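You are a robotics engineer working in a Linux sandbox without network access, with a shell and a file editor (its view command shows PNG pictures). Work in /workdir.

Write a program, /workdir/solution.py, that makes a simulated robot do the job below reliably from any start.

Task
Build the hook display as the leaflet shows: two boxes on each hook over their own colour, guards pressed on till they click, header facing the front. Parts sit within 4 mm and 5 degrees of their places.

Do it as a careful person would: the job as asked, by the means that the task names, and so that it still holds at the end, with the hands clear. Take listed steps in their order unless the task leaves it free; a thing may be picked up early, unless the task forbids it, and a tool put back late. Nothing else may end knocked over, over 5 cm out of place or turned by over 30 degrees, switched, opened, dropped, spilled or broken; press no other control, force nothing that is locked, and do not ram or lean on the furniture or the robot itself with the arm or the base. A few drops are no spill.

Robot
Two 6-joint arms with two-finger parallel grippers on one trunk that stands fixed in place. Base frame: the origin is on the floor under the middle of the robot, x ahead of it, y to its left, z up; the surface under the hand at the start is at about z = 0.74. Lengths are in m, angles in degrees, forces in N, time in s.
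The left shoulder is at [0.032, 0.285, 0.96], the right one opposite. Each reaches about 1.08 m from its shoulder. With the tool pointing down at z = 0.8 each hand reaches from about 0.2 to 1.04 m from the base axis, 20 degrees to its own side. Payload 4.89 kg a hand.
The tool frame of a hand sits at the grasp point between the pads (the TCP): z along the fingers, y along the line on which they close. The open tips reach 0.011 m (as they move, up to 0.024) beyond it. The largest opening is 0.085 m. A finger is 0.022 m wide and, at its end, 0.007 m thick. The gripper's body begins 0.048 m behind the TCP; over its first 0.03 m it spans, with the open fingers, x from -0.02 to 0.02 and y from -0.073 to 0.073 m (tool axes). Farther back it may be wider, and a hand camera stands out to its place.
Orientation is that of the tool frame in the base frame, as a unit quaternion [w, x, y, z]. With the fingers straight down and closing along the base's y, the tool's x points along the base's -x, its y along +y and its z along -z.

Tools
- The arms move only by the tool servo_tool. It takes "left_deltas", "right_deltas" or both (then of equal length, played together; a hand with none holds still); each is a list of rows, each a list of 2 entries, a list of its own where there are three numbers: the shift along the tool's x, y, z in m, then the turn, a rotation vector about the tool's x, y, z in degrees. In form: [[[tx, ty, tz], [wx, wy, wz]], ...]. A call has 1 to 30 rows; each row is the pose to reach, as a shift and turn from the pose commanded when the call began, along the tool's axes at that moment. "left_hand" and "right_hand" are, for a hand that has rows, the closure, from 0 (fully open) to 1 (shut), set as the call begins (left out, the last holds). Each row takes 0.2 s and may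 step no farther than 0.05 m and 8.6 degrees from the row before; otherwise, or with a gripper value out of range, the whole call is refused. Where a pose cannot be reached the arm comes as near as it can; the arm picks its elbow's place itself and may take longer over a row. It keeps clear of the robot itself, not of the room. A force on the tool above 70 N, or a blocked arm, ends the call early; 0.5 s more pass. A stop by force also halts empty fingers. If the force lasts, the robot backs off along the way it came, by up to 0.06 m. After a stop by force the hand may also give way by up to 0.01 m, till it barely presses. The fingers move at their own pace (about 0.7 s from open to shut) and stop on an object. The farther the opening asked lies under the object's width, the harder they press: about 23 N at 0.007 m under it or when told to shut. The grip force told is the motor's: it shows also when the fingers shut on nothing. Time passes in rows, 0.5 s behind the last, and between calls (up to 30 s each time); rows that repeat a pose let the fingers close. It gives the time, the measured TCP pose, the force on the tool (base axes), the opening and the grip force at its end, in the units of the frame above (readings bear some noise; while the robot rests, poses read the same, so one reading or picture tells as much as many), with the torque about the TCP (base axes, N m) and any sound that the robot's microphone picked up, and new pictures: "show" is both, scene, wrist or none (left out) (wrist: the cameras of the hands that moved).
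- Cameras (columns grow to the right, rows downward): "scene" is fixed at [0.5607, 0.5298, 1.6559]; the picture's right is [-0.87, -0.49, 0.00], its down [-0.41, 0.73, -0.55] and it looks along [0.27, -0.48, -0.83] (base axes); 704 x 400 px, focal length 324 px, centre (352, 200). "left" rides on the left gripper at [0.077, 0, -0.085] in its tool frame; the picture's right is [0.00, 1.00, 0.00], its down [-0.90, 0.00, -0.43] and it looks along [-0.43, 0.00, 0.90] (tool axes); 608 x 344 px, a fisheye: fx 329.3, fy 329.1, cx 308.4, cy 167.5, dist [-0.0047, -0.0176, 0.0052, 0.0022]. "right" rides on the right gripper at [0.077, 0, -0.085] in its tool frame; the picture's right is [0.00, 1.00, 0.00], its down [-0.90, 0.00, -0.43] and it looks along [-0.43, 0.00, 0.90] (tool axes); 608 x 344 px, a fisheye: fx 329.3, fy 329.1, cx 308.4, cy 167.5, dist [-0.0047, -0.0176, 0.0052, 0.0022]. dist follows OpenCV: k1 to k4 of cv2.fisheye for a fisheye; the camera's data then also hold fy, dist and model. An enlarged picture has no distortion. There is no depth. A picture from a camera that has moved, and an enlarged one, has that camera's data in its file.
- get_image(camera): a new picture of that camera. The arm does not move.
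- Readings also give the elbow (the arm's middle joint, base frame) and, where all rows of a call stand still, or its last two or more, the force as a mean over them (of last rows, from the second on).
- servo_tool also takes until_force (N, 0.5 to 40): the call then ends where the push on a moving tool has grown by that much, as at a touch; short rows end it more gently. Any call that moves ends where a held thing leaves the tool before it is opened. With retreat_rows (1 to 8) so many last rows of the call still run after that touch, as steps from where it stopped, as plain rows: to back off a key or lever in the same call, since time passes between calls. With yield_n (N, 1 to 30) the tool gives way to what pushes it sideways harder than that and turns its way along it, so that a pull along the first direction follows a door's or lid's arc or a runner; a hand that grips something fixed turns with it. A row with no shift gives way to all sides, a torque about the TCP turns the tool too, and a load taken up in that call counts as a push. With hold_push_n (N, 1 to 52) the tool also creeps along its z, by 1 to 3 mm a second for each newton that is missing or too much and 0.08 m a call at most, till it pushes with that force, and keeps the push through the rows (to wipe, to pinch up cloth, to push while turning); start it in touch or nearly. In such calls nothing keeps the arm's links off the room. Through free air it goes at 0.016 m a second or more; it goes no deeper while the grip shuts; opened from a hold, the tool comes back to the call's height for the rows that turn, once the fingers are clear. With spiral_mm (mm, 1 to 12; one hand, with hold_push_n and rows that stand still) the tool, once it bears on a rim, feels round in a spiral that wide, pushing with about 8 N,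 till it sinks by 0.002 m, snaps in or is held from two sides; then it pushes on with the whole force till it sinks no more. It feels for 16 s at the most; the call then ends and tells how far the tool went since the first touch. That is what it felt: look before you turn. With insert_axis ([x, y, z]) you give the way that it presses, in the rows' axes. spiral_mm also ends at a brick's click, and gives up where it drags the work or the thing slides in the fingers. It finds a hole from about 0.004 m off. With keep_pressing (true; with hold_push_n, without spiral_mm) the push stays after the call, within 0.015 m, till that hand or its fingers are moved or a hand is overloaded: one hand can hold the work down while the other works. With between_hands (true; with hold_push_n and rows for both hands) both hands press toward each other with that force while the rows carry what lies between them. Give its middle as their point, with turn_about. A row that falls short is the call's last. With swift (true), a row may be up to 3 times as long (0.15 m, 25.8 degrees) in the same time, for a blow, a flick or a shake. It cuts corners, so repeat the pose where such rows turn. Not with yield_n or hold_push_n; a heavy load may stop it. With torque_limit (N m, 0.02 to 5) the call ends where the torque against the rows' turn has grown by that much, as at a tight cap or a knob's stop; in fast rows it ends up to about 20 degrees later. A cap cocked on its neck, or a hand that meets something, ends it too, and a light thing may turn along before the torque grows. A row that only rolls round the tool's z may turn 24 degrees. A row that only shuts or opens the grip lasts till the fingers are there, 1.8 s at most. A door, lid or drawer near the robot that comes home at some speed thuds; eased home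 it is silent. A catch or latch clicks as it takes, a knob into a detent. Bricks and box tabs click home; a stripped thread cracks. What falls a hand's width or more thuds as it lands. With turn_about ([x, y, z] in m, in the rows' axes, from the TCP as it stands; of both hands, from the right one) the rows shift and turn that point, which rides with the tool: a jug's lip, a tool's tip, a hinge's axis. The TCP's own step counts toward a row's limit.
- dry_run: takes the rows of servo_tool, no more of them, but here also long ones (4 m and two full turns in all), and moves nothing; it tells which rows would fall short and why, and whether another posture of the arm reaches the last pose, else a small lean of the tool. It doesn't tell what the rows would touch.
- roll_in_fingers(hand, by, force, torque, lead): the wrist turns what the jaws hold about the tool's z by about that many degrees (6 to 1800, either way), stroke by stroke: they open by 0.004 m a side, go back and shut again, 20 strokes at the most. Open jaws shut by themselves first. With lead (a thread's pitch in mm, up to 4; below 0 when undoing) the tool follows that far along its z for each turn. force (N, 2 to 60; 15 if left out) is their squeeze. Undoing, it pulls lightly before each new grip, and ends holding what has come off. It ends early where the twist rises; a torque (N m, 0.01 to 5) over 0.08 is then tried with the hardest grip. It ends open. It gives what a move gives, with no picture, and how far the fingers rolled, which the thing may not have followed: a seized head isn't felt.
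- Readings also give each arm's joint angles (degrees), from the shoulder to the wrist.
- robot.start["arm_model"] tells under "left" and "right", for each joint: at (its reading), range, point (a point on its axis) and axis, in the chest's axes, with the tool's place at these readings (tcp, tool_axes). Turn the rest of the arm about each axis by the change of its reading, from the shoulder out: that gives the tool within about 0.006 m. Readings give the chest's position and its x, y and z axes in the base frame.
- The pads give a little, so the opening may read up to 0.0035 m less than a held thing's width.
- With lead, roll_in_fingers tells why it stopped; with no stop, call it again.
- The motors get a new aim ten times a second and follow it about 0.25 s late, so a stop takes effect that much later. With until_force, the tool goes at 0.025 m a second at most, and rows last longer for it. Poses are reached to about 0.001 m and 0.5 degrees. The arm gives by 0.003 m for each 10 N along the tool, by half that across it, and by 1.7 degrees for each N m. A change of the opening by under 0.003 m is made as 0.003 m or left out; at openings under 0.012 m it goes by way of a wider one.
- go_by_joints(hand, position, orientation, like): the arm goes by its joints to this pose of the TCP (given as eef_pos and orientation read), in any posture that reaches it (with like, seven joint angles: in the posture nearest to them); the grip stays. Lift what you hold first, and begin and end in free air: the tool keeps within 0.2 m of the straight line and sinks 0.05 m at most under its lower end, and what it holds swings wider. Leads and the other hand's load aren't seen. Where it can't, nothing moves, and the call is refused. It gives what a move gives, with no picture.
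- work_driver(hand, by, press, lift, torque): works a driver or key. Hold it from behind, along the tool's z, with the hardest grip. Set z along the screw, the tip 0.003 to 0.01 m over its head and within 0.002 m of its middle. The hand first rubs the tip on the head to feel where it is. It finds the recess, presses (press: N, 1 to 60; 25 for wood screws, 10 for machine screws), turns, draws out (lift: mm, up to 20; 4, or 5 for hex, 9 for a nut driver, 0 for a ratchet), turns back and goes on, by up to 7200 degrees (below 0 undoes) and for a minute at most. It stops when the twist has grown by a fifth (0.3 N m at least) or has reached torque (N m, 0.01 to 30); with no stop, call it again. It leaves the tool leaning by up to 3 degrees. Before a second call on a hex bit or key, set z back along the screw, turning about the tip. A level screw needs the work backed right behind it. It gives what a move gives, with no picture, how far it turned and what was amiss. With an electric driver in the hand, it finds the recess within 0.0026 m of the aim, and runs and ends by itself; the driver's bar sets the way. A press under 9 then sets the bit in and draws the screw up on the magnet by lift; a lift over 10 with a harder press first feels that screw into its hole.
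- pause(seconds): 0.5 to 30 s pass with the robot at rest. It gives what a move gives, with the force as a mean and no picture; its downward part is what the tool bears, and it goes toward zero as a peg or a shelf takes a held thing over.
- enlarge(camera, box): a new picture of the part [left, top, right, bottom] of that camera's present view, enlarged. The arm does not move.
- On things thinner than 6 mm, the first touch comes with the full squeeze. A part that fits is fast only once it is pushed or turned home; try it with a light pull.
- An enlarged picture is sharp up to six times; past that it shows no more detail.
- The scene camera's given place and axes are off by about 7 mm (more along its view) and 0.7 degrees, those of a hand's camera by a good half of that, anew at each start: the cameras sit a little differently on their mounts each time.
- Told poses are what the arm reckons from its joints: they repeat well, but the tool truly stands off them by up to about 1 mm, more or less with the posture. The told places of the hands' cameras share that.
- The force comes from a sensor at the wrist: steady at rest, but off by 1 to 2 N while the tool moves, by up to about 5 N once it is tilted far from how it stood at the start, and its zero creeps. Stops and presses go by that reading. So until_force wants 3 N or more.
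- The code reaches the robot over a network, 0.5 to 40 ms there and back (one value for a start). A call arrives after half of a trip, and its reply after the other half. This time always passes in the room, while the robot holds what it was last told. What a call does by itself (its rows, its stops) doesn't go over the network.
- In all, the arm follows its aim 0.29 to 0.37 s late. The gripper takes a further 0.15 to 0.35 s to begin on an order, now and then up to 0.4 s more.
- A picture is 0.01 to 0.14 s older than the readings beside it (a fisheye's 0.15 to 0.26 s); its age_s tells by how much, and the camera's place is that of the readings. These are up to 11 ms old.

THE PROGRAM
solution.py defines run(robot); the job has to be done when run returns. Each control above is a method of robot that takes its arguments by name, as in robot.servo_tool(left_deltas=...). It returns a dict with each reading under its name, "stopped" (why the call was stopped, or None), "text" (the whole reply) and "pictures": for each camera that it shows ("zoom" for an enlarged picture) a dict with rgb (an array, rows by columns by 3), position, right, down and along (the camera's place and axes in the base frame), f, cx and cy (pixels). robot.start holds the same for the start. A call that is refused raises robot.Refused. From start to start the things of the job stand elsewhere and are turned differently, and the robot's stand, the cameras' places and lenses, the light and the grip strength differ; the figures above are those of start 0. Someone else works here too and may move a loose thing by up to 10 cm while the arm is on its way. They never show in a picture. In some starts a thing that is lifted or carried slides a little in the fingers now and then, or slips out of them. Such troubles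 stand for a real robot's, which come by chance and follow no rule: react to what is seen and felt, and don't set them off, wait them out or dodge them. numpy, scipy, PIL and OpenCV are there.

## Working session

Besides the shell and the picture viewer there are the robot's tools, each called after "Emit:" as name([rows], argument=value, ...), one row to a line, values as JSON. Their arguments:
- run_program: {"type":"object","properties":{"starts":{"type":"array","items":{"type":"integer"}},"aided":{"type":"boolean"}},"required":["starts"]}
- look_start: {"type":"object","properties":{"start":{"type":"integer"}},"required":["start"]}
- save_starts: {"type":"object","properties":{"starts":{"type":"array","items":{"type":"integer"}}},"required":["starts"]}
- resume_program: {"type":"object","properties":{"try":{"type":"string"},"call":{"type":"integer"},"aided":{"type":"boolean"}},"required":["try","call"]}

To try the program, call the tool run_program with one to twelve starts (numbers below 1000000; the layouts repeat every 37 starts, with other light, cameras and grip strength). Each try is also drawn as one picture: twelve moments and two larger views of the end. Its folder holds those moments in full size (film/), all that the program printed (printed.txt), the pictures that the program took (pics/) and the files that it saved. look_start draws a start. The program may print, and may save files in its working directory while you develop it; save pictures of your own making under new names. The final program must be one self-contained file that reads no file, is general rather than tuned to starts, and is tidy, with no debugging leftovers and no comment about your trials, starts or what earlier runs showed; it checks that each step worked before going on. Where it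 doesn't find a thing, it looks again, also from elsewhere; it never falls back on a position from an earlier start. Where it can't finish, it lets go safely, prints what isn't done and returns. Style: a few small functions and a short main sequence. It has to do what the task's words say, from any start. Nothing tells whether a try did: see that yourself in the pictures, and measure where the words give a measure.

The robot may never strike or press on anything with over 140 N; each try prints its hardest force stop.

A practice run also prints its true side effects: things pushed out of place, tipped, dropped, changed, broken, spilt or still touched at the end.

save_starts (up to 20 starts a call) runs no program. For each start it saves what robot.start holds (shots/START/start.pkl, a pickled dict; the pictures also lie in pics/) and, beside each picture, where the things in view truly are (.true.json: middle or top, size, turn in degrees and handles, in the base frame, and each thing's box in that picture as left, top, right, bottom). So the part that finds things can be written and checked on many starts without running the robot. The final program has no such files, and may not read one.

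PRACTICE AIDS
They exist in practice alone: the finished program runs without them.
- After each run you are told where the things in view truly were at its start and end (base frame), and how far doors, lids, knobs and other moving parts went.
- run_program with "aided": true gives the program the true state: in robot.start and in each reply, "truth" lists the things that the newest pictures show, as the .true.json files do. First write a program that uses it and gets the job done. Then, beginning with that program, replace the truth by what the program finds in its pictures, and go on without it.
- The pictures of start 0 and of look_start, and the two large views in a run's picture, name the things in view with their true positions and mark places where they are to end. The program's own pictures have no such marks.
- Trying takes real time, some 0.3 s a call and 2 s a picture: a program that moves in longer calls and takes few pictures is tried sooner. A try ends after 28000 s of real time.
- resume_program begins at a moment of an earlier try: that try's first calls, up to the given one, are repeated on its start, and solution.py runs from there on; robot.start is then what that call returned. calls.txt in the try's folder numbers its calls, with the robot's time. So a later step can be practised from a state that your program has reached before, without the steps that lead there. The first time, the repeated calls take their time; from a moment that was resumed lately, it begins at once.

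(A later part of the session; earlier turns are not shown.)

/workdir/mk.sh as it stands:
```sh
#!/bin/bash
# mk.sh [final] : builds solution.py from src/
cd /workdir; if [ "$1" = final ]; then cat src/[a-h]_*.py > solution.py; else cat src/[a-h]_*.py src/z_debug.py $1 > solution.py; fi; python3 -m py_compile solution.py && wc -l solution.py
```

```bash
cd /workdir && cat src/g_task.py
```

```text
# ---------------------------------------------------------------- handling

IN_THE_FINGERS = freedom(4, 1, 4, 1.2, 5, 1.5)
SLID = freedom(10, 2.5, 10, 5, 12, 4)
LIFTS = {PANEL: 0.035, HOOK: 0.045}


def reach(arm, take, grip):
    """Feels forward from a hover to a grip's pose."""
    arm.grip = grip
    if abs(arm.gap - grip.opening) > 2 * MM:
        arm.set_gap(grip.opening)
    arm.go([take @ shift(z=-45)])
    if arm.follow([take], step=0.005, until_force=9) and apart(arm.tool, take)[0] > 2.5 * MM:
        raise Trouble('the fingers met something on their way')
    arm.follow([take])


def close_on(arm, kind):
    """Shuts the fingers, gently on a carton, and checks that the part is between them."""
    width = arm.grip.width
    arm.set_gap(width - 4 * MM if kind in BOXES.values() else 0)
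    if abs(arm.gap - width) > 2.4 * MM:
        raise Trouble(f'the fingers shut at {arm.gap / MM:.1f} mm instead of {width / MM:.0f} mm')


def open_fingers(arm, place=None):
    """Opens a little. With a place, the hand goes there meanwhile."""
    arm.held = None
    arm.servo([arm.aim if place is None else place], max(letting_go(arm.grip), arm.gap + 4 * MM))


def withdraw(arm):
    arm.grip = None
    arm.go([arm.aim @ RETREAT], step=0.012)


def let_go(arm):
    open_fingers(arm)
    withdraw(arm)


def hover_over(world, plan):
    """Brings the open hand to where it starts to reach for a thing."""
    arm = plan.arm
    if arm.room(plan.take @ HOVER, arm.gap, world.obstacles()) < 5 * MM:
        world.set_gap(arm, plan.grip.opening)
    world.move(arm, plan.take @ HOVER, [plan.take])
    world.set_gap(arm, max(plan.grip.opening, 0.06))


def grab(plan):
    """Grips a thing where it has last been seen."""
    arm, thing = plan.arm, plan.thing
    reach(arm, thing.pose @ inv(plan.start) @ plan.take, plan.grip)
    close_on(arm, thing.kind)
    arm.held, arm.grasp, arm.held_gap, arm.taken_from = thing, plan.grasp, arm.gap, arm.tool @ plan.grasp


def take_hold(world, plan):
    """Takes a last look at a thing from above it and grips it. If the other hand holds it, that one then lets go."""
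    arm, thing = plan.arm, plan.thing
    hover_over(world, plan)
    view = world.picture(arm)
    if arm.other.held:
        see_in_hand(world, arm.other, [view, world.picture(arm.other)])
    elif not thing.on_display and len(visible_samples(thing.kind, thing.pose, view, world.solids(thing))) > 12:
        if not world.refit(thing, [view], freedom(2.5, 2.5, 0.4, 0.5, 0.5, 3)):
            raise Trouble(f'the {thing.kind.name} is not where it was')
    if gone := world.missing(view, thing):
        raise Trouble(f'a {gone[0].kind.name} is not where it was')
    grab(plan)
    if arm.other.held:
        let_go(arm.other)


def pick_up(world, plan, lift=None):
    take_hold(world, plan)
    plan.arm.go([pose(LIFTS.get(plan.thing.kind, 0.02) * Z if lift is None else lift) @ plan.arm.aim], step=0.012)


def hold_up(world, plan, place):
    """Picks a thing up and holds it at this pose."""
    pick_up(world, plan)
    world.move(plan.arm, place @ inv(plan.grasp))


def carry(arm, places, **options):
    """Moves the held thing through these poses."""
    return arm.follow([place @ inv(arm.grasp) for place in places], **options)


def see_in_hand(world, arm, views):
    """Measures how the held thing sits in the fingers, and tells whether it could."""
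    faint = 0.3 if arm.held.kind is GUARD else 0.4
    seen = any(world.refit(arm.held, views, spread, arm.tool @ shift(z=12), least)
               for spread, least in ((IN_THE_FINGERS, None), (SLID, None), (IN_THE_FINGERS, faint)))
    arm.grasp = inv(arm.tool) @ arm.held.pose
    return seen


def set_down(world, arm, place):
    """Lowers the held thing until it stands at this pose, and lets go."""
    if not arm.held.on_display:
        above = pose(LIFTS.get(arm.held.kind, 0.025) * Z) @ place
        world.move(arm, above @ inv(arm.grasp), [place @ inv(arm.grasp)])
        see_in_hand(world, arm, [world.picture(arm, arm.held.outline())])
        carry(arm, [above], step=0.01)
    carry(arm, [place], step=0.004, until_force=7)
    let_go(arm)


def drag(world, thing, arm, touch, pull):
    """Drags a thing over the table under the shut fingertips, and looks for it again."""
    above = shift(z=12) @ touch
    world.set_gap(arm, 0)
    world.move(arm, above @ RETREAT, [touch, pose(pull) @ touch])
    arm.set_gap(0)
    arm.go([above], step=0.012)
    arm.follow([shift(z=-6) @ touch], step=0.002, until_force=6)
    stroke = between(arm.aim, pose(pull) @ arm.aim, np.linspace(-0.25, 1, 30).clip(0))
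    arm.servo(stroke, hold_push_n=11, insert_axis=(-touch[2, :3]).tolist())
    arm.aim = arm.tool
    arm.go([shift(z=25) @ arm.aim], step=0.012)
    world.forget(thing)
    search_table(world, overviews(world))
    if world.known_at(thing.kind, thing.pose):
        raise Trouble(f'the {thing.kind.name} did not come along')


def back_up(world, arm, hook):
    """Puts the shut fingers just behind a hook, or else behind a tab near it, where they take the push on its rod."""
    other_arm = world.in_the_way(arm)
    options = [(grip.cost + cost + 80 * abs((inv(hook.pose) @ T)[1, 3]), T, grip)
               for thing in (hook, world.all(PANEL)[0]) for grip in BACKSTOPS[thing.kind]
               for cost, T, _ in takes(world, arm, thing, grip, np.concatenate([world.obstacles(thing), other_arm]))]
    if not options:
        raise Trouble('the panel cannot be backed up')
    _, take, grip = min(options, key=lambda option: option[0])
    world.set_gap(arm, 0)
    world.move(arm, take @ RETREAT)
    reach(arm, take, grip)


def put_away(world, arm):
    """Sets the held thing down where it was taken, or else on a free spot; failing that, on whatever lies below it."""
    thing = arm.held
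    grip = dataclasses.replace(arm.grip, held=inv(arm.grasp))
    others = (place @ twin for place in resting_places(world, thing) if not thing.on_display
              for _, twin, _ in deliveries(arm, thing.kind, grip, lowering(place), world.obstacles(thing))[:1])
    supported = thing.on_display or apply(arm.taken_from, thing.kind.hull.points)[:, 2].min() < TABLE + 0.03
    for place in itertools.chain([arm.taken_from] * int(supported), itertools.islice(others, 5)):
        try:
            return set_down(world, arm, place)
        except Trouble as trouble:
            if not arm.held:
                raise
            print(f'Could not set the {thing.kind.name} down there: {trouble}.')
    arm.follow([shift(z=-300) @ arm.aim], step=0.005, until_force=7)
    thing.doubtful = True
    let_go(arm)


def free_hands(world):
    """Draws empty hands back from what they were at, and puts a held thing away."""
    for arm in sorted(world.arms, key=lambda arm: arm.held is not None):
        if arm.held:
            put_away(world, arm)
        elif arm.grip:
            let_go(arm)


# ---------------------------------------------------------------- the leaflet

CREEP = 1.0


class Step:
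    """One part's place on the display, and the way there as shifts from it: a hover, further stations and a last push.

    From the last station on, the part stays on the display if it is let go. Boxes work their way forward on the rods:
    their place is CREEP millimetres to the rear for each guard still to be pressed, and they are hung with a lead.
    """

    def __init__(self, name, kind, base, offset, stations, lead=0.0, guards=()):
        self.name, self.kind, self.base, self.offset = name, kind, base, offset
        self.stations, self.lead, self.guards = stations, lead, guards
        self.thing, self.done, self.clicked, self.corrections = None, False, False, 0

    def goal(self):
        base = self.base.thing.pose if self.base.thing else self.base.goal()
        return base @ shift(x=CREEP * sum(not guard.clicked for guard in self.guards)) @ self.offset

    def approach(self):
        """The shifts to go through. A part that sits amiss only has to be drawn straight out."""
        stations = [T for T in self.stations if not self.thing or norm(T[:2, 3]) < 2 * MM]
        return shift(x=self.lead) @ np.array(stations)

    def outline(self, thing):
        """Points on a thing, on this place and, for a guard, on its hook."""
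        things = [thing, Thing(self.kind, self.goal())] + [self.base.thing] * (self.kind is GUARD)
        return np.concatenate([thing.outline() for thing in things])

    def error(self):
        """How far the part is from its place, in millimetres along the place's axes and in degrees."""
        off = inv(self.goal()) @ self.thing.pose
        tilt = np.degrees(np.arccos(np.clip(off[2, 2], -1, 1)))
        angle = tilt if self.kind is GUARD else np.degrees(norm(rotvec_of(off @ alternatives(self.kind)), axis=1).min())
        return (apply(off, self.kind.centre) - self.kind.centre) / MM, angle

    def fits(self, distance=4.0, angle=5.0):
        offset, tilt = self.error()
        return self.clicked if self.kind is GUARD else norm(offset) < distance and tilt < angle

    def settled(self):
        """Whether the part fits with some margin, or is as near as correcting it has been able to get it."""
        return self.fits(2.7 + 0.3 * self.corrections, 3.8) or self.corrections >= 4 and self.fits(7, 10)


def leaflet_stages(foot, colours):
    """The leaflet's steps. Those within a stage may be done in any order.

    The panel leans forward against its stop, so what goes over its top is aimed a little to the rear, where it gives.
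    """
    start = Step('foot', FOOT, None, None, [])
    start.thing, start.done = foot, True
    panel = Step('panel', PANEL, start, shift(40, 0, 16), [shift(z=z) for z in (40, 10, -1.5)])
    over_the_top = [shift(-22, 0, 32)] + [shift(1.3, 0, z) for z in (30, 9, -1.5)]
    hooks = [Step(f'hook over {colour}', HOOK, panel, shift(0, y, 160), over_the_top) for y, colour in zip(HOOK_PLACES, colours)]
    guards = [Step(f'guard over {colour}', GUARD, hook, shift(-73, 0, -31) @ turn(Y, -90), [shift(z=24), shift(z=-12)])
              for hook, colour in zip(hooks, colours)]
    rear, front = ([Step(f'{name} {colour} box', BOXES[colour], hook, shift(x, 0, -115.3),
                         [shift(-110 - x, 0, 4), shift(z=4), shift(z=1.5)], lead, guards)
                    for hook, colour in zip(hooks, colours)]
                   for name, x, lead in (('rear', -28.5, 0.9), ('front', -52.7, 0.5)))
    header = Step('header', HEADER, panel, shift(z=165), [shift(0.7, 0, z) for z in (24, 7, -1)])
    return [[panel], hooks, rear, front, guards, [header]]


def open_steps(stages):
    """What is left to do in the first stage that is not finished."""
    return next(filter(None, ([step for step in stage if not step.done] for stage in stages)), [])


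# ---------------------------------------------------------------- checking the display

NEAR_ITS_PLACE = freedom(3, 3, 3, 2, 2, 2)
ALONG_THE_ROD = freedom(7, 2, 2, 3, 3, 4)


def register(world, base, views):
    """Fits the foot or the panel to the pictures, and sets each picture right by it. A larger shift has to fit well."""
    spread = freedom(0.6, 0.6, about_y=0.4 * (base.kind is PANEL), about_z=0.25)
    attempts = ((1, 0.7), (3, 0.7), (8, 0.7), (1, 0.42))
    if not any(world.refit(base, views, scale * spread, base.pose, least) for scale, least in attempts):
        raise Trouble(f'the {base.kind.name} is not where it was')
    for view in views:
        seen = refine(base.kind, base.pose, [view], world.solids(base), freedom(1, 1, 1), np.eye(4))
        view.told = base.pose @ inv(seen) @ view.told


def both_views(world, step, thing):
    """A picture of a thing and its place from each hand."""
    views = [world.picture(arm, step.outline(thing)) for arm in world.arms]
    register(world, world.all(FOOT if step.kind is PANEL else PANEL)[0], views)
    return views


def plumb(hook):
    """A hook's pose without its roll about the rod, which what hangs on the rod does not share."""
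    return hook @ pose(ROD_TIP, -np.arcsin(hook[2, 1]) * X) @ pose(-ROD_TIP)


def check(world, step, views):
    """Looks at how a step's part sits. It is forgotten if it is not there, and counts as loose if it faces the back."""
    thing = step.thing
    seen = any(world.refit(thing, views, spread) for spread in (NEAR_ITS_PLACE, ALONG_THE_ROD))
    if seen and step.kind is HEADER:
        turn_print_forward(world, thing, views)
    step.done = step.clicked or seen and step.settled()
    if step.done and step.kind is HOOK:
        thing.pose = plumb(thing.pose)
    if not step.done and not (seen and step.error()[1] < 30):
        step.thing, thing.on_display = None, False
        if not seen:
            world.forget(thing)


def find_on_the_way(world, step, views):
    """Looks whether a part that is lacking has come to rest in its place or on the last stretch to it."""
    hover = step.stations[0]
    seeds = step.goal() @ between(np.eye(4), hover, np.linspace(0, 0.8, 2 + int(norm(hover[:3, 3]) / 0.015)))
    step.thing = world.find_near(step.kind, seeds, views, ALONG_THE_ROD, 0.1)
    if step.thing:
        step.thing.on_display = True
        check(world, step, views)


def inspect(world, stages):
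    """Looks at the display from both sides, and checks every part on it that nothing has been built on."""
    steps = [step for stage in stages for step in stage]
    foot = world.all(FOOT)[0]
    views = world.look_round(apply(foot.pose, slab(-60, 50, -120, 120, 30, 230)), 0.34, ((70, 58), (20, 34)))
    bases = [step.base for step in steps if step.thing]
    register(world, steps[0].thing if steps[0] in bases else foot, views)
    for step in steps[::-1]:
        if step.thing and step not in bases:
            check(world, step, views)
    for step in open_steps(stages):
        if not step.thing and world.lacks(step.kind):
            find_on_the_way(world, step, views)
    for rear, front in zip(*stages[2:4]):
        boxes = sorted(filter(None, (rear.thing, front.thing)), key=lambda box: -box.pose[0, 3])
        for step, box in itertools.zip_longest((rear, front), boxes):
            step.thing = box
            step.done = box is not None and step.settled()


def recover(world, stages):
    """Frees the hands and finds out how everything stands now."""
    free_hands(world)
    views = overviews(world)
    check_things(world, views)
    inspect(world, stages)
    search_table(world, views)


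# ---------------------------------------------------------------- building

PATIENCE, ROUNDS = 16, 70


def lower_in(arm, way):
    """Takes the held part from the hover to its seat and opens the fingers, unless it is stopped early on."""
    if not carry(arm, way[:-1], step=0.005, settle=0, until_force=9) or apart(arm.held.pose, way[-2])[0] < 3 * MM:
        carry(arm, way[-1:], step=0.004, until_force=9)
        open_fingers(arm)


def press_home(world, step, arm, way):
    """Presses a guard on until it clicks, against the other hand, and then opens the fingers.

    It is done in one brisk stroke if possible, since the boxes creep along a rod while a held thing touches it.
    Further strokes follow only as long as the push grows.
    """
    hover = way[0]
    carry(arm, [hover])
    back_up(world, arm.other, step.base.thing)
    resting, push = arm.force, 0
    for depth in (33, 36, 39, 42, 45):
        carry(arm, [hover @ shift(z=-depth)], step=0.007, settle=0)
        step.clicked = 'snap' in arm.heard or 'click' in arm.heard
        if step.clicked:
            return open_fingers(arm, hover @ shift(z=-24) @ inv(arm.grasp))
        before, push = push, norm(arm.force - resting)
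        if not before + 1.5 < push < 48:
            break
    carry(arm, [hover], step=0.006)
    raise Trouble(f'the {step.name} did not click')


def watch(world, step, plan, tools):
    """Pictures of a part and its place from both hands. The free one keeps clear of these poses of the other."""
    free, thing = plan.arm.other, plan.thing
    busy = np.concatenate([T @ hand_cuboids(letting_go(plan.grip)) for T in (*tools, tools[-1] @ RETREAT)])
    direction = (25, 62) if step.kind is HEADER else (75, 50)
    if not world.aim_camera(free, step.outline(thing), world.solids(thing), 0.3, *direction, keep_off=busy):
        raise Trouble(f'the {free.name} camera cannot get to a place to look from')
    return both_views(world, step, thing)


def insert(world, step, plan, stations):
    """Lines the held part up with its place, seen from both hands, and puts it in."""
    arm = plan.arm
    for miss in ((0, 0), (0, 0), (1, 1), (-1, -1), (1, -1), (-1, 1)):
        views = watch(world, step, plan, step.goal() @ stations @ plan.twin @ inv(arm.grasp))
        if not see_in_hand(world, arm, views):
            raise Trouble(f'the {step.kind.name} does not show in the fingers')
        way = list(step.goal() @ shift(*miss) @ stations @ plan.twin)
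        if step.kind is GUARD:
            press_home(world, step, arm, way)
        else:
            lower_in(arm, way)
        if not arm.held:
            return
        print(f'The {step.name} met resistance; lining it up again.')
        carry(arm, [T for T in way[-2::-1] if apart(T, way[0])[0] <= apart(arm.held.pose, way[0])[0]], step=0.008)
    raise Trouble(f'the {step.kind.name} does not go in')


def rehang(world, step, plan, stations):
    """Moves a box along its rod. It is measured beforehand, so that it is held for as short a time as possible."""
    arm = plan.arm
    hover_over(world, plan)
    views = watch(world, step, plan, [plan.take, *step.goal() @ stations @ plan.twin @ inv(plan.grasp)])
    world.refit(plan.thing, views, NEAR_ITS_PLACE)
    grab(plan)
    carry(arm, [shift(z=4) @ arm.taken_from, *step.goal() @ stations @ plan.twin], step=0.005)
    open_fingers(arm)


def put_in_place(world, step, plan):
    """Takes a part to its place, or sets it right there, and looks at how it sits."""
    arm, thing, stations = plan.arm, plan.thing, step.approach()
    step.corrections += step.thing is not None
    if not step.thing:
        pick_up(world, plan)
        tools = step.goal() @ stations @ plan.twin @ inv(arm.grasp)
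        world.move(arm, tools[0], tools[1:])
        insert(world, step, plan, stations)
    elif step.kind in BOXES.values():
        rehang(world, step, plan, stations)
    else:
        pick_up(world, plan, step.goal()[:3, 2] * stations[-2, 2, 3])
        insert(world, step, plan, stations)
    thing.on_display, step.thing = True, thing
    if step.clicked:
        thing.pose = step.goal() @ plan.twin
    withdraw(arm)
    free_hands(world)
    check(world, step, both_views(world, step, thing))
    if not step.thing:
        raise Trouble(f'the {step.kind.name} is not in its place')


@contextlib.contextmanager
def trying(world, plan):
    """If what is done by a plan fails, that counts against its grip, and its thing has to be looked for anew."""
    try:
        yield
    except Trouble:
        world.failures[plan.arm, plan.grip] += 1
        plan.thing.doubtful = True
        raise


def move_aside(world, plan, place):
    with trying(world, plan):
        pick_up(world, plan)
        set_down(world, plan.arm, place @ plan.twin)


def make_room(world, stages):
    """Moves a part aside that the display would hem in by the time its turn comes. Tells whether it did."""
    used, built = [], []
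    for stage in stages:
        steps = [step for step in stage if not step.thing]
        parts = [thing for thing in world.things if not thing.on_display and any(thing.kind is step.kind for step in steps)]
        used += parts
        later = np.concatenate([world.obstacles(*used), *built])
        for thing in parts:
            if built and not easy_to_grip(world, thing, later) and (cleared := clearing(world, thing, later)):
                move_aside(world, *cleared)
                return True
        built += [step.goal() @ step.kind.cuboids for step in steps]
    return False


def regrip(world, step, thing, way):
    """Passes on, sets down or drags out a part that no single grip takes to its place. Tells whether there was a way."""
    if thing.kind is HEADER and thing.pose[2, 2] < 0.5 and (passing := handover(world, thing, way)):
        first, place, second = passing
        with trying(world, first), trying(world, second):
            hold_up(world, first, place)
            put_in_place(world, step, second)
    elif staged := staging(world, thing, way):
        move_aside(world, *staged)
    elif stroke := dragging(world, thing):
        drag(world, thing, *stroke)
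    else:
        return False
    return True


def work_with(world, steps, parts):
    """Does whichever of these steps is the easiest with these loose parts. Tells whether anything could be done."""
    options = []
    for step in steps:
        things = [step.thing] if step.thing else [thing for thing in parts if thing.kind is step.kind]
        way = [*(step.goal() @ step.approach()[:-1]), step.goal() @ shift(x=step.lead)]
        if things:
            options.append((best_plan(world, things, way), step, things, way))
            if options[-1][0] and options[-1][0].cost < EASY:
                break
    options.sort(key=lambda option: option[0].cost if option[0] else 100 + world.dice.random())
    for plan, step, things, way in options:
        if not step.thing and not (plan and plan.cost < RISKY):
            if any(regrip(world, step, thing, way) for thing in world.dice.permutation(things)):
                return True
        if plan:
            with trying(world, plan):
                put_in_place(world, step, plan)
            return True
    return False


def work_on(world, steps):
    """Does one of these steps. Parts that have fallen by the foot go first, before they are hemmed in."""
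    loose = [thing for thing in world.things if not thing.on_display]
    fallen = [thing for thing in loose if clearance(thing.cuboids(), world.all(FOOT)[0].cuboids()) < 0.012]
    if not work_with(world, steps, fallen) and not work_with(world, steps, loose):
        raise Trouble(f'no part for the {steps[0].name} has been found that can be gripped')


def build(world, stages):
    """Works through the leaflet until an inspection finds every part in its place, looking again after each setback."""
    setbacks, unsure = 0, False
    for _ in range(ROUNDS):
        try:
            if unsure:
                recover(world, stages)
                unsure = False
            if not open_steps(stages):
                inspect(world, stages)
                if not open_steps(stages):
                    return
            if not make_room(world, stages):
                work_on(world, open_steps(stages))
        except (Trouble, ValueError, world.robot.Refused) as trouble:
            print(f'Setback: {trouble}.')
            setbacks, unsure = setbacks + 1, True
            if setbacks > PATIENCE:
                return


def stand_clear(world):
    """Lets go of everything and takes both hands away. Each hand gets a second chance once the other has gone."""
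    for action, subject in [(free_hands, world)] + [(world.park, arm) for arm in world.arms * 2]:
        try:
            action(subject)
        except (Trouble, ValueError, world.robot.Refused) as trouble:
            print(f'While standing clear: {trouble}.')


def run(robot):
    world = World(robot)
    try:
        stages = leaflet_stages(*survey(world))
        build(world, stages)
        undone = [step.name for stage in stages for step in stage if not (step.done and step.fits())]
    except (Trouble, ValueError, robot.Refused) as trouble:
        undone = [f'the whole display, as {trouble}']
    stand_clear(world)
    print('Not done: ' + ', '.join(undone) if undone else 'The display is built.')
```

```bash
cd /workdir && cat src/z_debug.py; cat t5.py; cat off.py
```

```text
# ================================================================ development overlay (not part of the final program)
import pickle, time as _time, traceback, builtins
np.set_printoptions(precision=1, suppress=True, linewidth=200)
_BS = sum(BACKSTOPS.values(), [])
_D = dict(calls=0, truth={}, shots=[], clock=0, t0=_time.time(), log=[], short=[])
_NAMES = {'teal box': 'lens wipes box', 'yellow box': 'shoe wipes box', 'red box': 'stain wipes box', 'panel': 'peg panel',
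          'hook': 'display hook', 'guard': 'tip guard', 'header': 'header sign', 'foot': 'display foot'}
def _log(*a):
    _D['log'].append('%3d %3.0fs ' % (_D['calls'], _D['clock']) + ' '.join(map(str, a)))
    open('log.txt', 'a').write(_D['log'][-1] + '\n')
def print(*a, **k):
    if str(a[0]).startswith('Setback'):
        _D['same'] = _D.get('same', 0) + 1 if _D.get('prev') == a else 0; _D['prev'] = a
        if _D['same'] >= 3: globals()['PATIENCE'] = 0
    _log('>>>', *a); _D['short'].append('%d %s' % (_D['calls'], ' '.join(map(str, a)).replace('Setback: the ', '!').replace(' out of the fingers', '')[:70]))
def _terr(thing):
    T = [t for t in _D.get('last') or [] if t['name'] == _NAMES.get(thing.kind.name, thing.kind.name)]
    if not T: return ''
    t = min(T, key=lambda t: norm(thing.centre() - t['centre']))
    return 'E %s tilt %s' % ((thing.centre() - t['centre']) * 1e3, t['tilt'])
class _Robot:
    def __init__(s, robot): s.r = robot; s.start = robot.start; s.Refused = robot.Refused
    def __getattr__(s, name):
        def call(**k):
            r = getattr(s.r, name)(**k); _D['calls'] += 1; _D['clock'] = r.get('clock', _D['clock'])
            if r.get('truth'): _D['last'] = r['truth']
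            if name == 'enlarge': _D['pic'] = r['pictures']['zoom']
            if r.get('stopped'): _log('   stopped:', r['stopped'][11:95])
            if 'heard:' in r['text']: _log('   heard:', r['text'].partition('heard:')[2][:60].split('\n')[0])
            return r
        return call
def _state(s):
    i = lambda t: None if t is None or t not in s.things else s.things.index(t)
    gi = lambda a: None if a.grip is None else [(k.name, n) for k, G in list(GRIPS.items()) + [(FOOT, _BS)] for n, g in enumerate(G) if g is a.grip][0]
    return dict(no=_D['calls'], errors={a.name: a.mount_error for a in s.arms}, tools={a.name: a.tool for a in s.arms}, gaps={a.name: a.gap for a in s.arms},
        furniture=s.furniture, table=s.table, things=[(t.kind.name, t.pose, t.on_display, t.doubtful) for t in s.things],
        lost=[(t.kind.name, t.pose) for t in s.lost], truth=_D.get('last'), colours=_D.get('colours'),
        arms={a.name: dict(aim=a.aim, mount=a.mount, lens={k: x for k, x in a.lens.items() if k != 'rgb'}, white_balance=a.white_balance, grasp=a.grasp, held_gap=a.held_gap,
                           taken_from=a.taken_from, held=i(a.held), grip=gi(a)) for a in s.arms},
        steps=[(i(st.thing), st.done, st.clicked) for stage in _D.get('stages', []) for st in stage])
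_picture = World.picture
def _p(s, arm, points=None):
    v = _picture(s, arm, points); v.no = _D['calls']
    _D['shots'].append(dict(_state(s), arm=arm.name, pic={k: x for k, x in _D['pic'].items() if k != 'rgb'}, body=v.robot_body, balance=arm.white_balance))
    return v
World.picture = _p
_fit = fit
def fit(*a, **k):
    r = _fit(*a, **k); _D['q'] = r[1]; return r
_refit = World.refit
def _r(s, thing, views, spread, frame=None, least=None):
    before = thing.pose.copy(); c = thing.centre(); ok = _refit(s, thing, views, spread, frame, least)
    if len(views) < 6 or not ok:
        _log('   refit', thing.kind.name, [v.no for v in views], 'q %.2f' % _D['q'], 'ok' if ok else 'FAILED', (thing.centre() - c) * 1e3, np.degrees(rotvec_of(thing.pose @ inv(before))), _terr(thing))
    return ok
World.refit = _r
def _wrap(name, before=None, after=None):
    f = globals()[name]
    def g(*a, **k):
        if before: before(*a, **k)
        r = f(*a, **k)
        if after: after(r, *a, **k)
        return r
    globals()[name] = g
def _mark(w, tag): _D.setdefault('states', []).append(dict(_state(w), tag=tag))
def _checked(r, w, step, views):
    _log('CHECK', step.name, *((step.error()[0], '%.1f deg' % step.error()[1]) if step.thing else ['gone']), 'done' if step.done else 'NOT DONE')
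    if not step.done: print('amiss', step.name, *((step.error()[0], '%.1f' % step.error()[1]) if step.thing else ['gone']))
_wrap('pick_up', lambda w, p, *a: _log('PICK', p.thing.kind.name, p.arm.name, 'grip', [g is p.grip for g in GRIPS[p.thing.kind]].index(True), 'cost %.1f' % p.cost, p.thing.centre() * 1e3),
      lambda r, w, p, *a: _log('   gap %.1f' % (p.arm.gap * 1e3), 'force', p.arm.force))
_wrap('rehang', lambda w, st, p, *a: _log('REHANG', st.name, p.arm.name, 'grip', [g is p.grip for g in GRIPS[p.thing.kind]].index(True)))
_wrap('hold_up', lambda w, p, place: print('handover'))
_wrap('drag', lambda w, t, arm, T, pull: print('drag', t.kind.name, arm.name, (pull * 1e3).astype(int)))
_wrap('set_down', lambda w, arm, place: print('set down', arm.held.kind.name))
_wrap('open_fingers', lambda arm, *a: _log('   open', arm.name, arm.held and arm.held.pose[:3, 3] * 1e3, arm.force))
_wrap('back_up', None, lambda r, w, arm, hook: _log('   backstop', arm.name, [g is arm.grip for g in _BS].index(True), arm.force))
_wrap('check', None, _checked)
_wrap('survey', None, lambda r, w: (_D.update(colours=r[1]), _log('SURVEY', r[1], [t.kind.name[:3] for t in w.things], [a.mount_error * [1e3, 1e3, 1e3, 57, 57, 57] for a in w.arms])))
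_wrap('leaflet_stages', None, lambda r, *a: _D.update(stages=r))
_wrap('work_on', lambda w, steps: _mark(w, 'work'))
_wrap('inspect', lambda w, st: (_mark(w, 'inspect'), _log('INSPECT')))
_wrap('find', None, lambda r, kind, *a, **k: _log('   find', kind.name, [((t.centre() * 1e3).astype(int).tolist(), _terr(t), np.round(t.pose[2, :3], 1).tolist()) for t in r]))
_find_near = World.find_near
def _fn(s, kind, *a, **k):
    t = _find_near(s, kind, *a, **k); _log('   near', kind.name, t and ((t.centre() * 1e3).astype(int).tolist(), _terr(t))); return t
World.find_near = _fn
_wrap('recover', lambda w, st: (_mark(w, 'recover'), _log('RECOVER')), lambda r, w, st: _log('   lacking', [k.name for k in STOCK if w.lacks(k)]))
_carry = carry
def carry(arm, places, **k):
    r = _carry(arm, places, **k)
    if arm.held and (arm.held.kind is GUARD or r): _log('     at', (arm.held.pose - places[-1])[:3, 3] * 1e3, arm.force, arm.held.pose[:3, 3] * 1e3)
    return r
def restore(robot, folder, no):
    """The world and the stages as they were at call `no` of an earlier try."""
    saved = pickle.load(open(f'/workdir/runs/{folder}/shots.pkl', 'rb'))
    s = [s for s in saved['states'] + saved['shots'] if s['no'] == no][0]
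    robot.start = dict(robot.start, pictures={n: dict(right=X, down=Y, along=Z, position=X) for n in ('left', 'right')})
    w = World(robot); kinds = {k.name: k for k in list(STOCK) + [FOOT]}
    w.furniture, w.table = s['furniture'], s['table']
    for name, T, on, dropped in s['things']:
        w.things.append(Thing(kinds[name], T)); w.things[-1].on_display = on; w.things[-1].doubtful = dropped and folder > '018'
    w.lost = [Thing(kinds[name], T) for name, T in s['lost']]
    for a in w.arms:
        a.__dict__.update(s['arms'][a.name]); a.mount_error = s['errors'][a.name]
        a.held = None if a.held is None else w.things[a.held]
        a.grip = a.grip and (_BS if a.grip[0] == 'foot' else GRIPS[kinds[a.grip[0]]])[min(a.grip[1], len(GRIPS.get(kinds[a.grip[0]], _BS)) - 1)]
    stages = leaflet_stages(w.all(FOOT)[0], s['colours'])
    for st, (i, done, clicked) in zip([st for stage in stages for st in stage], s['steps']):
        st.thing, st.done, st.clicked = None if i is None else w.things[i], done, clicked
    _D.update(calls=no, colours=s['colours'])
    return w, stages
def _score(robot):
    """Worst true error of each kind of part against the foot, mm."""
    T = {(t['name'], tuple(t['centre'])): t for c in ('scene', 'left', 'right') for t in robot.get_image(camera=c).get('truth') or []}.values()
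    foot = [t for t in T if t['name'] == 'display foot'] or [t for s in _D['shots'] for t in s['truth'] or [] if t['name'] == 'display foot'][-1:]
    if not foot: return ''
    if not any(t['name'] == 'header sign' for t in T): T = _D['last']
    F = inv(pose(foot[0]['centre']) @ turn(Z, foot[0]['yaw'] + 90)); out = []
    for key, places in (('panel', [(40, 0, 82.5)]), ('hook', [(1, y, 133.5) for y in HOOK_PLACES]), ('box', [(x, y, 84) for x in (12.5, -12) for y in HOOK_PLACES]),
                        ('guard', [(-43, y, 122) for y in HOOK_PLACES]), ('header', [(40, 0, 186)])):
        P = [apply(F, np.array(t['centre'])) * 1e3 for t in T if t['name'].split()[-1] == key or t['name'].split()[0] == key == 'header']
        E = [min((p - q for p in P), key=norm) for q in places] if P else []
        out.append(key + ' ' + (' '.join('%.0f' % e[0] for e in E) + ' ' if key == 'box' else '') + '%.1f' % max(map(norm, E), default=-1))
    return 'TRUE ' + '; '.join(out)
_run = run
def run(robot):
    try: _run(_Robot(robot)); builtins.print(_score(robot))
    except Exception: builtins.print(traceback.format_exc()[-900:])
    builtins.print(' | '.join(_D['short'])[:400], '...', _D['short'][-1:] if len(' | '.join(_D['short'])) > 400 else '', '| real %.0f s' % (_time.time() - _D['t0']))
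    pickle.dump(dict(shots=_D['shots'], states=_D.get('states', [])), open('shots.pkl', 'wb'))
exec(open('/workdir/off.py').read())
seen=set()
def move_aside(w,plan,place):
    out.append('%s %s->%s %s c%.1f'%(plan.thing.kind.name,((plan.thing.centre()-w.table[:3,3])[:2]*1e3).astype(int),((place[:3,3]-w.table[:3,3])[:2]*1e3).astype(int),plan.arm.name[0],plan.cost)); plan.thing.pose=place
_cl=clearing
def clearing(w,t,o):
    r=_cl(w,t,o)
    if not r: out.append('STUCK '+t.kind.name+str(((t.centre()-w.table[:3,3])[:2]*1e3).astype(int)))
    return r
for f in sorted(glob.glob('/workdir/runs/*/shots.pkl'))[::-1]:
    f=f.split('/')[-2]; lay=int(f.split('start')[1])%37
    if lay in seen or f<'019': continue
    try: S=saved(f); no=S['states'][0]['no']; assert no<45; w,st=state(f,no)
    except Exception as e: continue
    seen.add(lay); out=[]; t=time.time()
    for _ in range(4):
        if not make_room(w,st): break
    print(lay,f,out,'%.1fs'%(time.time()-t)); saved.cache_clear()
# offline access to saved states of a try
import pickle, glob, json, time, sys, os, builtins
os.chdir('/tmp')
for f in sorted(glob.glob('/workdir/src/[a-h]_*.py')) + ['/workdir/src/z_debug.py']: exec(compile(open(f).read(), f, 'exec'))
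print = builtins.print
def _log(*a):
    if VERBOSE: print(*a)
VERBOSE = False
class Dummy:
    start = pickle.load(open('/workdir/shots/0/start.pkl', 'rb'))
@functools.cache
def saved(folder): return pickle.load(open(f'/workdir/runs/{folder}/shots.pkl', 'rb'))
def state(folder, no):
    w, stages = restore(Dummy(), folder, no); S = saved(folder); s = [s for s in S['states'] + S['shots'] if s['no'] == no][0]
    for a in w.arms: a.tool, a.gap = s['tools'][a.name], s['gaps'][a.name]
    return w, stages
def view(w, folder, no):
    shots = saved(folder)['shots']; i = [s['no'] for s in shots].index(no); s = shots[i]
    files = sorted(glob.glob(f'/workdir/runs/{folder}/pics/*_zoom.png'), key=lambda f: int(f.split('/')[-1].split('_')[0]))
    rgb = cv2.imread(files[i - len(shots)])[..., ::-1]
    arm = w.arms[s['arm'] == 'right']; arm.white_balance = s['balance']
    v = View(dict(s['pic'], rgb=rgb, position=apply(s['tools'][s['arm']], CAMERA_PLACE)), arm, s['body']); v.rgb = np.ascontiguousarray(rgb); v.no = no; v.truth = s['truth']; return v
def draw(view, things, scale=1, crop=None):
    im = cv2.resize(view.rgb, None, fx=scale, fy=scale, interpolation=cv2.INTER_CUBIC)
    for t in things:
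        s = visible_samples(t.kind, t.pose, view, np.concatenate([NOTHING] + [o.cuboids() for o in things if o is not t]))
        if not len(s): continue
        a, b = (view.project(apply(t.pose, t.kind.points[s] + d * t.kind.tangents[s]))[0] for d in (-0.0008, 0.0008))
        for p, q in zip(a, b): cv2.line(im, *(tuple((((e + .5) * scale - .5) * 16).astype(int).tolist()) for e in (p, q)), (255, 0, 255), 1, cv2.LINE_AA, 4)
    if crop is not None:
        c = (view.project(np.array(crop[0])[None])[0][0] * scale).astype(int); h = crop[1]
        im = np.pad(im, ((2000, 2000), (2000, 2000), (0, 0)))[c[1] + 2000 - h:c[1] + 2000 + h, c[0] + 2000 - h:c[0] + 2000 + h]
    return im
def sheet(ims, cols, scale=1):
    ims = list(ims)
    while len(ims) % cols: ims.append(np.zeros_like(ims[0]))
    m = np.vstack([np.hstack(ims[i:i + cols]) for i in range(0, len(ims), cols)])
    cv2.imwrite('/workdir/v/m.png', cv2.resize(m, None, fx=scale, fy=scale, interpolation=cv2.INTER_AREA)[:, :, ::-1])
def blockers(w, arm, T, gap, *skip):
    q = arm.joints(T)
    if q is None: return 'unreachable'
    H = np.concatenate([T @ hand_cuboids(round(gap, 3)), arm.links(q)]); out = []
    for t in [t for t in w.things if t not in skip] + [None]:
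        C = w.furniture if t is None else t.cuboids()
        c = [(clearance(H[i:i + 1], C), i) for i in range(len(H))]
        if min(c)[0] < 0.002: out.append((t.kind.name if t else 'furniture', round(min(c)[0] * 1e3, 1), min(c)[1]))
    return out
def grid(ims, cols, width=520):
    ims = [cv2.resize(im, (width, int(width * im.shape[0] / im.shape[1])), interpolation=cv2.INTER_AREA) for im in ims]
    h = max(i.shape[0] for i in ims); sheet([np.pad(i, ((0, h - i.shape[0]), (0, 0), (0, 0))) for i in ims], cols)
```

```bash
cd /workdir && cp -r src src_034 && ./mk.sh && sed -n 795,812p solution.py && sed -n 1095,1125p solution.py
```

```text
2096 solution.py
ARM_MARGIN = 0.012
UNSEEN = np.array([block(500, 1500, -1500, 1500, 600, 945), block(1050, 1500, -400, 600, 600, 1060)])
TABLE_AND_WALL = [block(-200, 500, -600, 600, -60, -8), block(500, 700, -1400, 1200, -60, 900)]
SIDE_BENCH_AND_SHELVES = [block(-1200, 500, -1400, -590, -700, 15), block(-1200, 0, -1400, -760, 0, 330),
                          block(-900, 500, 850, 1200, -700, 900)]
ROOM = np.array(TABLE_AND_WALL + SIDE_BENCH_AND_SHELVES)
LEAFLET_STAND = block(-8, 25, -230, 230, -10, 320)
VIEWPOINTS = np.array(list(itertools.product(range(-180, 180, 15), (10, 22, 34, 46, 58, 70), (0, 180))))


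def viewpoint(distance, azimuth, tilt, roll):
    """The pose of a camera that looks down at the origin, tilted toward an azimuth, past the tips of its fingers."""
    sight = turn(Z, azimuth) @ turn(Y, -tilt) @ POINT_DOWN @ turn(Z, roll)
    return sight @ pose(-distance * Z) @ turn(Y, -10) @ turn(Z, 90)


class World:
    """The two arms, and the things on the table as far as they are known."""

def search_near(world, thing, views):
    """Searches round the place where a thing seems to be or last was, with further pictures from nearby."""
    below = pose([*thing.centre()[:2], TABLE])
    area = thing.outline() if thing in world.things else spots_in(below, -130, 131, -130, 131, 52)
    nearby = world.look_round(area, 0.3, next(world.close_directions))
    if thing in world.things:
        world.forget(thing)
    find_parts(world, nearby + views, spots_in(below, -150, 150, -150, 150), (ON_TABLE, ASKEW))


def search_table(world, views):
    """Searches all over the table for whatever is lacking, and then from nearby."""
    known, lost = len(world.things), world.lost[::-1]
    find_parts(world, views, whole_table(world))
    for thing in world.things[known:] + lost:
        if thing in world.things or world.lacks(thing.kind):
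            search_near(world, thing, views)
    world.lost = [thing for thing in world.lost if world.lacks(thing.kind)]


# ---------------------------------------------------------------- choosing grips

@dataclasses.dataclass(eq=False)
class Grip:
    """A way to hold a part: the tool's pose in the part's frame once it is held, and as it arrives to take it."""
    held: np.ndarray
    taken: np.ndarray
    width: float
    opening: float
    cover: float
```

Emit:
run_program(starts=[20,23,57], aided=true)

```text
start 20: the program ran to its end; ended at 744 s after 367 calls; force stops 0; side effects: none; picture: runs/034_start20/film.png
truly, at the start (base frame, m): peg panel middle [0.98, -0.375, 0.835], turned -83.0 degrees; header sign middle [0.937, 0.198, 0.768], turned -94.0 degrees; display hook middle [0.824, -0.358, 0.779], turned -84.0 degrees; lens wipes box middle [0.703, 0.147, 0.787], turned -97.0 degrees; lens wipes box middle [0.766, 0.203, 0.787], turned -67.0 degrees; display hook middle [0.829, -0.408, 0.779], turned -84.0 degrees; shoe wipes box middle [0.822, 0.173, 0.787], turned 118.0 degrees; shoe wipes box middle [0.97, 0.018, 0.787], turned -128.0 degrees; display hook middle [0.834, -0.458, 0.779], turned -84.0 degrees; stain wipes box middle [0.678, -0.001, 0.787], turned -99.0 degrees; stain wipes box middle [0.889, 0.215, 0.787], turned -88.0 degrees; tip guard middle [0.683, -0.236, 0.75], turned -67.0 degrees; tip guard middle [0.875, -0.286, 0.75], turned -66.0 degrees; tip guard middle [0.679, -0.436, 0.75], turned -104.0 degrees; hook rest middle [0.857, -0.405, 0.768], turned -84.0 degrees; panel holder middle [0.98, -0.375, 0.753], turned -83.0 degrees
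truly, at the end (base frame, m): peg panel middle [0.884, -0.1, 0.845], turned -90.0 degrees; header sign middle [0.883, -0.1, 0.949], turned -90.0 degrees; display hook middle [0.845, -0.024, 0.895], turned -90.0 degrees; lens wipes box middle [0.833, -0.024, 0.847], turned -90.0 degrees; lens wipes box middle [0.856, -0.024, 0.847], turned -90.0 degrees; display hook middle [0.845, -0.099, 0.895], turned -90.0 degrees; shoe wipes box middle [0.857, -0.099, 0.847], turned 90.0 degrees; shoe wipes box middle [0.831, -0.099, 0.847], turned 90.0 degrees; display hook middle [0.845, -0.176, 0.895], turned -90.0 degrees; stain wipes box middle [0.856, -0.176, 0.847], turned -90.0 degrees; stain wipes box middle [0.833, -0.176, 0.847], turned -90.0 degrees; tip guard middle [0.801, -0.024, 0.883], turned -91.0 degrees; tip guard middle [0.801, -0.099, 0.883], turned -96.0 degrees; tip guard middle [0.801, -0.176, 0.883], turned -90.0 degrees; night pad pack middle [0.65, 0.812, 1.117], turned 1.0 degrees
TRUE panel 1.1; hook 2.1; box -1 -0 -1 -0 -2 -0 2.2; guard 2.4; header 2.0
45 set down yellow box | 364 The display is built. ...  | real 828 s

start 23: the program ran to its end; ended at 815 s after 419 calls; force stops 0; side effects: none; picture: runs/034_start23/film.png
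truly, at the start (base frame, m): peg panel middle [1.054, -0.413, 0.835], turned -102.0 degrees; header sign middle [0.947, 0.225, 0.768], turned 101.0 degrees; display hook middle [0.904, -0.37, 0.779], turned -114.0 degrees; lens wipes box middle [0.781, 0.151, 0.787], turned 90.0 degrees; lens wipes box middle [0.856, 0.221, 0.787], turned -78.0 degrees; display hook middle [0.883, -0.416, 0.779], turned -114.0 degrees; shoe wipes box middle [0.808, 0.269, 0.787], turned -86.0 degrees; shoe wipes box middle [1.0, -0.087, 0.787], turned -78.0 degrees; display hook middle [0.863, -0.462, 0.779], turned -114.0 degrees; stain wipes box middle [0.72, 0.046, 0.787], turned -112.0 degrees; stain wipes box middle [0.994, 0.057, 0.787], turned -66.0 degrees; tip guard middle [0.728, -0.358, 0.75], turned 39.0 degrees; tip guard middle [0.775, -0.445, 0.75], turned -77.0 degrees; tip guard middle [0.693, -0.451, 0.75], turned -75.0 degrees; hook rest middle [0.909, -0.427, 0.768], turned -114.0 degrees
truly, at the end (base frame, m): peg panel middle [0.885, -0.15, 0.845], turned -90.0 degrees; header sign middle [0.884, -0.149, 0.949], turned -90.0 degrees; display hook middle [0.845, -0.074, 0.895], turned -90.0 degrees; lens wipes box middle [0.855, -0.074, 0.847], turned 90.0 degrees; lens wipes box middle [0.833, -0.074, 0.847], turned -90.0 degrees; display hook middle [0.845, -0.15, 0.895], turned -90.0 degrees; shoe wipes box middle [0.831, -0.15, 0.847], turned -90.0 degrees; shoe wipes box middle [0.858, -0.15, 0.847], turned -90.0 degrees; display hook middle [0.845, -0.225, 0.895], turned -90.0 degrees; stain wipes box middle [0.858, -0.225, 0.847], turned -90.0 degrees; stain wipes box middle [0.833, -0.225, 0.847], turned -90.0 degrees; tip guard middle [0.801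, -0.074, 0.883], turned 91.0 degrees; tip guard middle [0.802, -0.15, 0.883], turned -91.0 degrees; tip guard middle [0.802, -0.225, 0.883], turned -91.0 degrees; night pad pack middle [0.65, 0.762, 1.117], turned 1.0 degrees; night pad pack middle [0.466, 0.764, 0.85], turned -1.0 degrees
TRUE panel 0.5; hook 2.1; box -2 1 1 -0 -2 -0 2.5; guard 2.2; header 1.4
45 set down yellow box | 146 amiss rear teal box [-26.1  -0.   -0.6] 1.2 | 345 set down header | 385 amiss rear yellow box [-3.2  0.3  0.3] 0.9 | 416 The display is built. ...  | real 888 s

start 57: the program ran to its end; ended at 1096 s after 547 calls; force stops 0; side effects: none; picture: runs/034_start57/film.png
truly, at the start (base frame, m): peg panel middle [0.98, -0.375, 0.835], turned -83.0 degrees; header sign middle [0.937, 0.198, 0.768], turned -94.0 degrees; display hook middle [0.824, -0.358, 0.779], turned -84.0 degrees; lens wipes box middle [0.703, 0.147, 0.787], turned -97.0 degrees; lens wipes box middle [0.766, 0.203, 0.787], turned -67.0 degrees; display hook middle [0.829, -0.408, 0.779], turned -84.0 degrees; shoe wipes box middle [0.822, 0.173, 0.787], turned 118.0 degrees; shoe wipes box middle [0.97, 0.018, 0.787], turned -128.0 degrees; display hook middle [0.834, -0.458, 0.779], turned -84.0 degrees; stain wipes box middle [0.678, -0.001, 0.787], turned -99.0 degrees; stain wipes box middle [0.889, 0.215, 0.787], turned -88.0 degrees; tip guard middle [0.683, -0.236, 0.75], turned -67.0 degrees; tip guard middle [0.875, -0.286, 0.75], turned -66.0 degrees; tip guard middle [0.679, -0.436, 0.75], turned -104.0 degrees; hook rest middle [0.857, -0.405, 0.768], turned -84.0 degrees; panel holder middle [0.98, -0.375, 0.753], turned -83.0 degrees
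truly, at the end (base frame, m): peg panel middle [0.884, -0.1, 0.845], turned -90.0 degrees; header sign middle [0.883, -0.1, 0.949], turned -90.0 degrees; display hook middle [0.845, -0.024, 0.895], turned -90.0 degrees; lens wipes box middle [0.833, -0.024, 0.847], turned -90.0 degrees; lens wipes box middle [0.856, -0.024, 0.847], turned -90.0 degrees; display hook middle [0.845, -0.1, 0.895], turned -90.0 degrees; shoe wipes box middle [0.856, -0.1, 0.847], turned 90.0 degrees; shoe wipes box middle [0.833, -0.1, 0.847], turned 90.0 degrees; display hook middle [0.845, -0.176, 0.895], turned -90.0 degrees; stain wipes box middle [0.856, -0.176, 0.847], turned -90.0 degrees; stain wipes box middle [0.833, -0.176, 0.847], turned -90.0 degrees; tip guard middle [0.801, -0.024, 0.883], turned -91.0 degrees; tip guard middle [0.801, -0.1, 0.883], turned -93.0 degrees; tip guard middle [0.801, -0.176, 0.883], turned -90.0 degrees; night pad pack middle [0.65, 0.812, 1.117], turned 1.0 degrees
TRUE panel 1.1; hook 1.8; box -1 -1 -1 -0 -0 -0 1.5; guard 2.2; header 2.0
45 set down yellow box | 331 !header is not where it was. | 358 amiss front teal box [-3.2 -0.1  0.7] 0.3 | 358 amiss rear teal box [-4.4 -0.1  0.6] 0.4 | 432 amiss rear yellow box [-4.2  0.2 -0. ] 1.6 | 459 amiss front teal box [-3.7 -0.1  0.4] 0.3 | 486 amiss rear yellow box [-3.3 -0.4 -0.3] 2.1 | 513 amiss front yellow box [-3.6 -0.4  0.2] 0.3 | 544 The display is built. ...  | real 1162 s
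```

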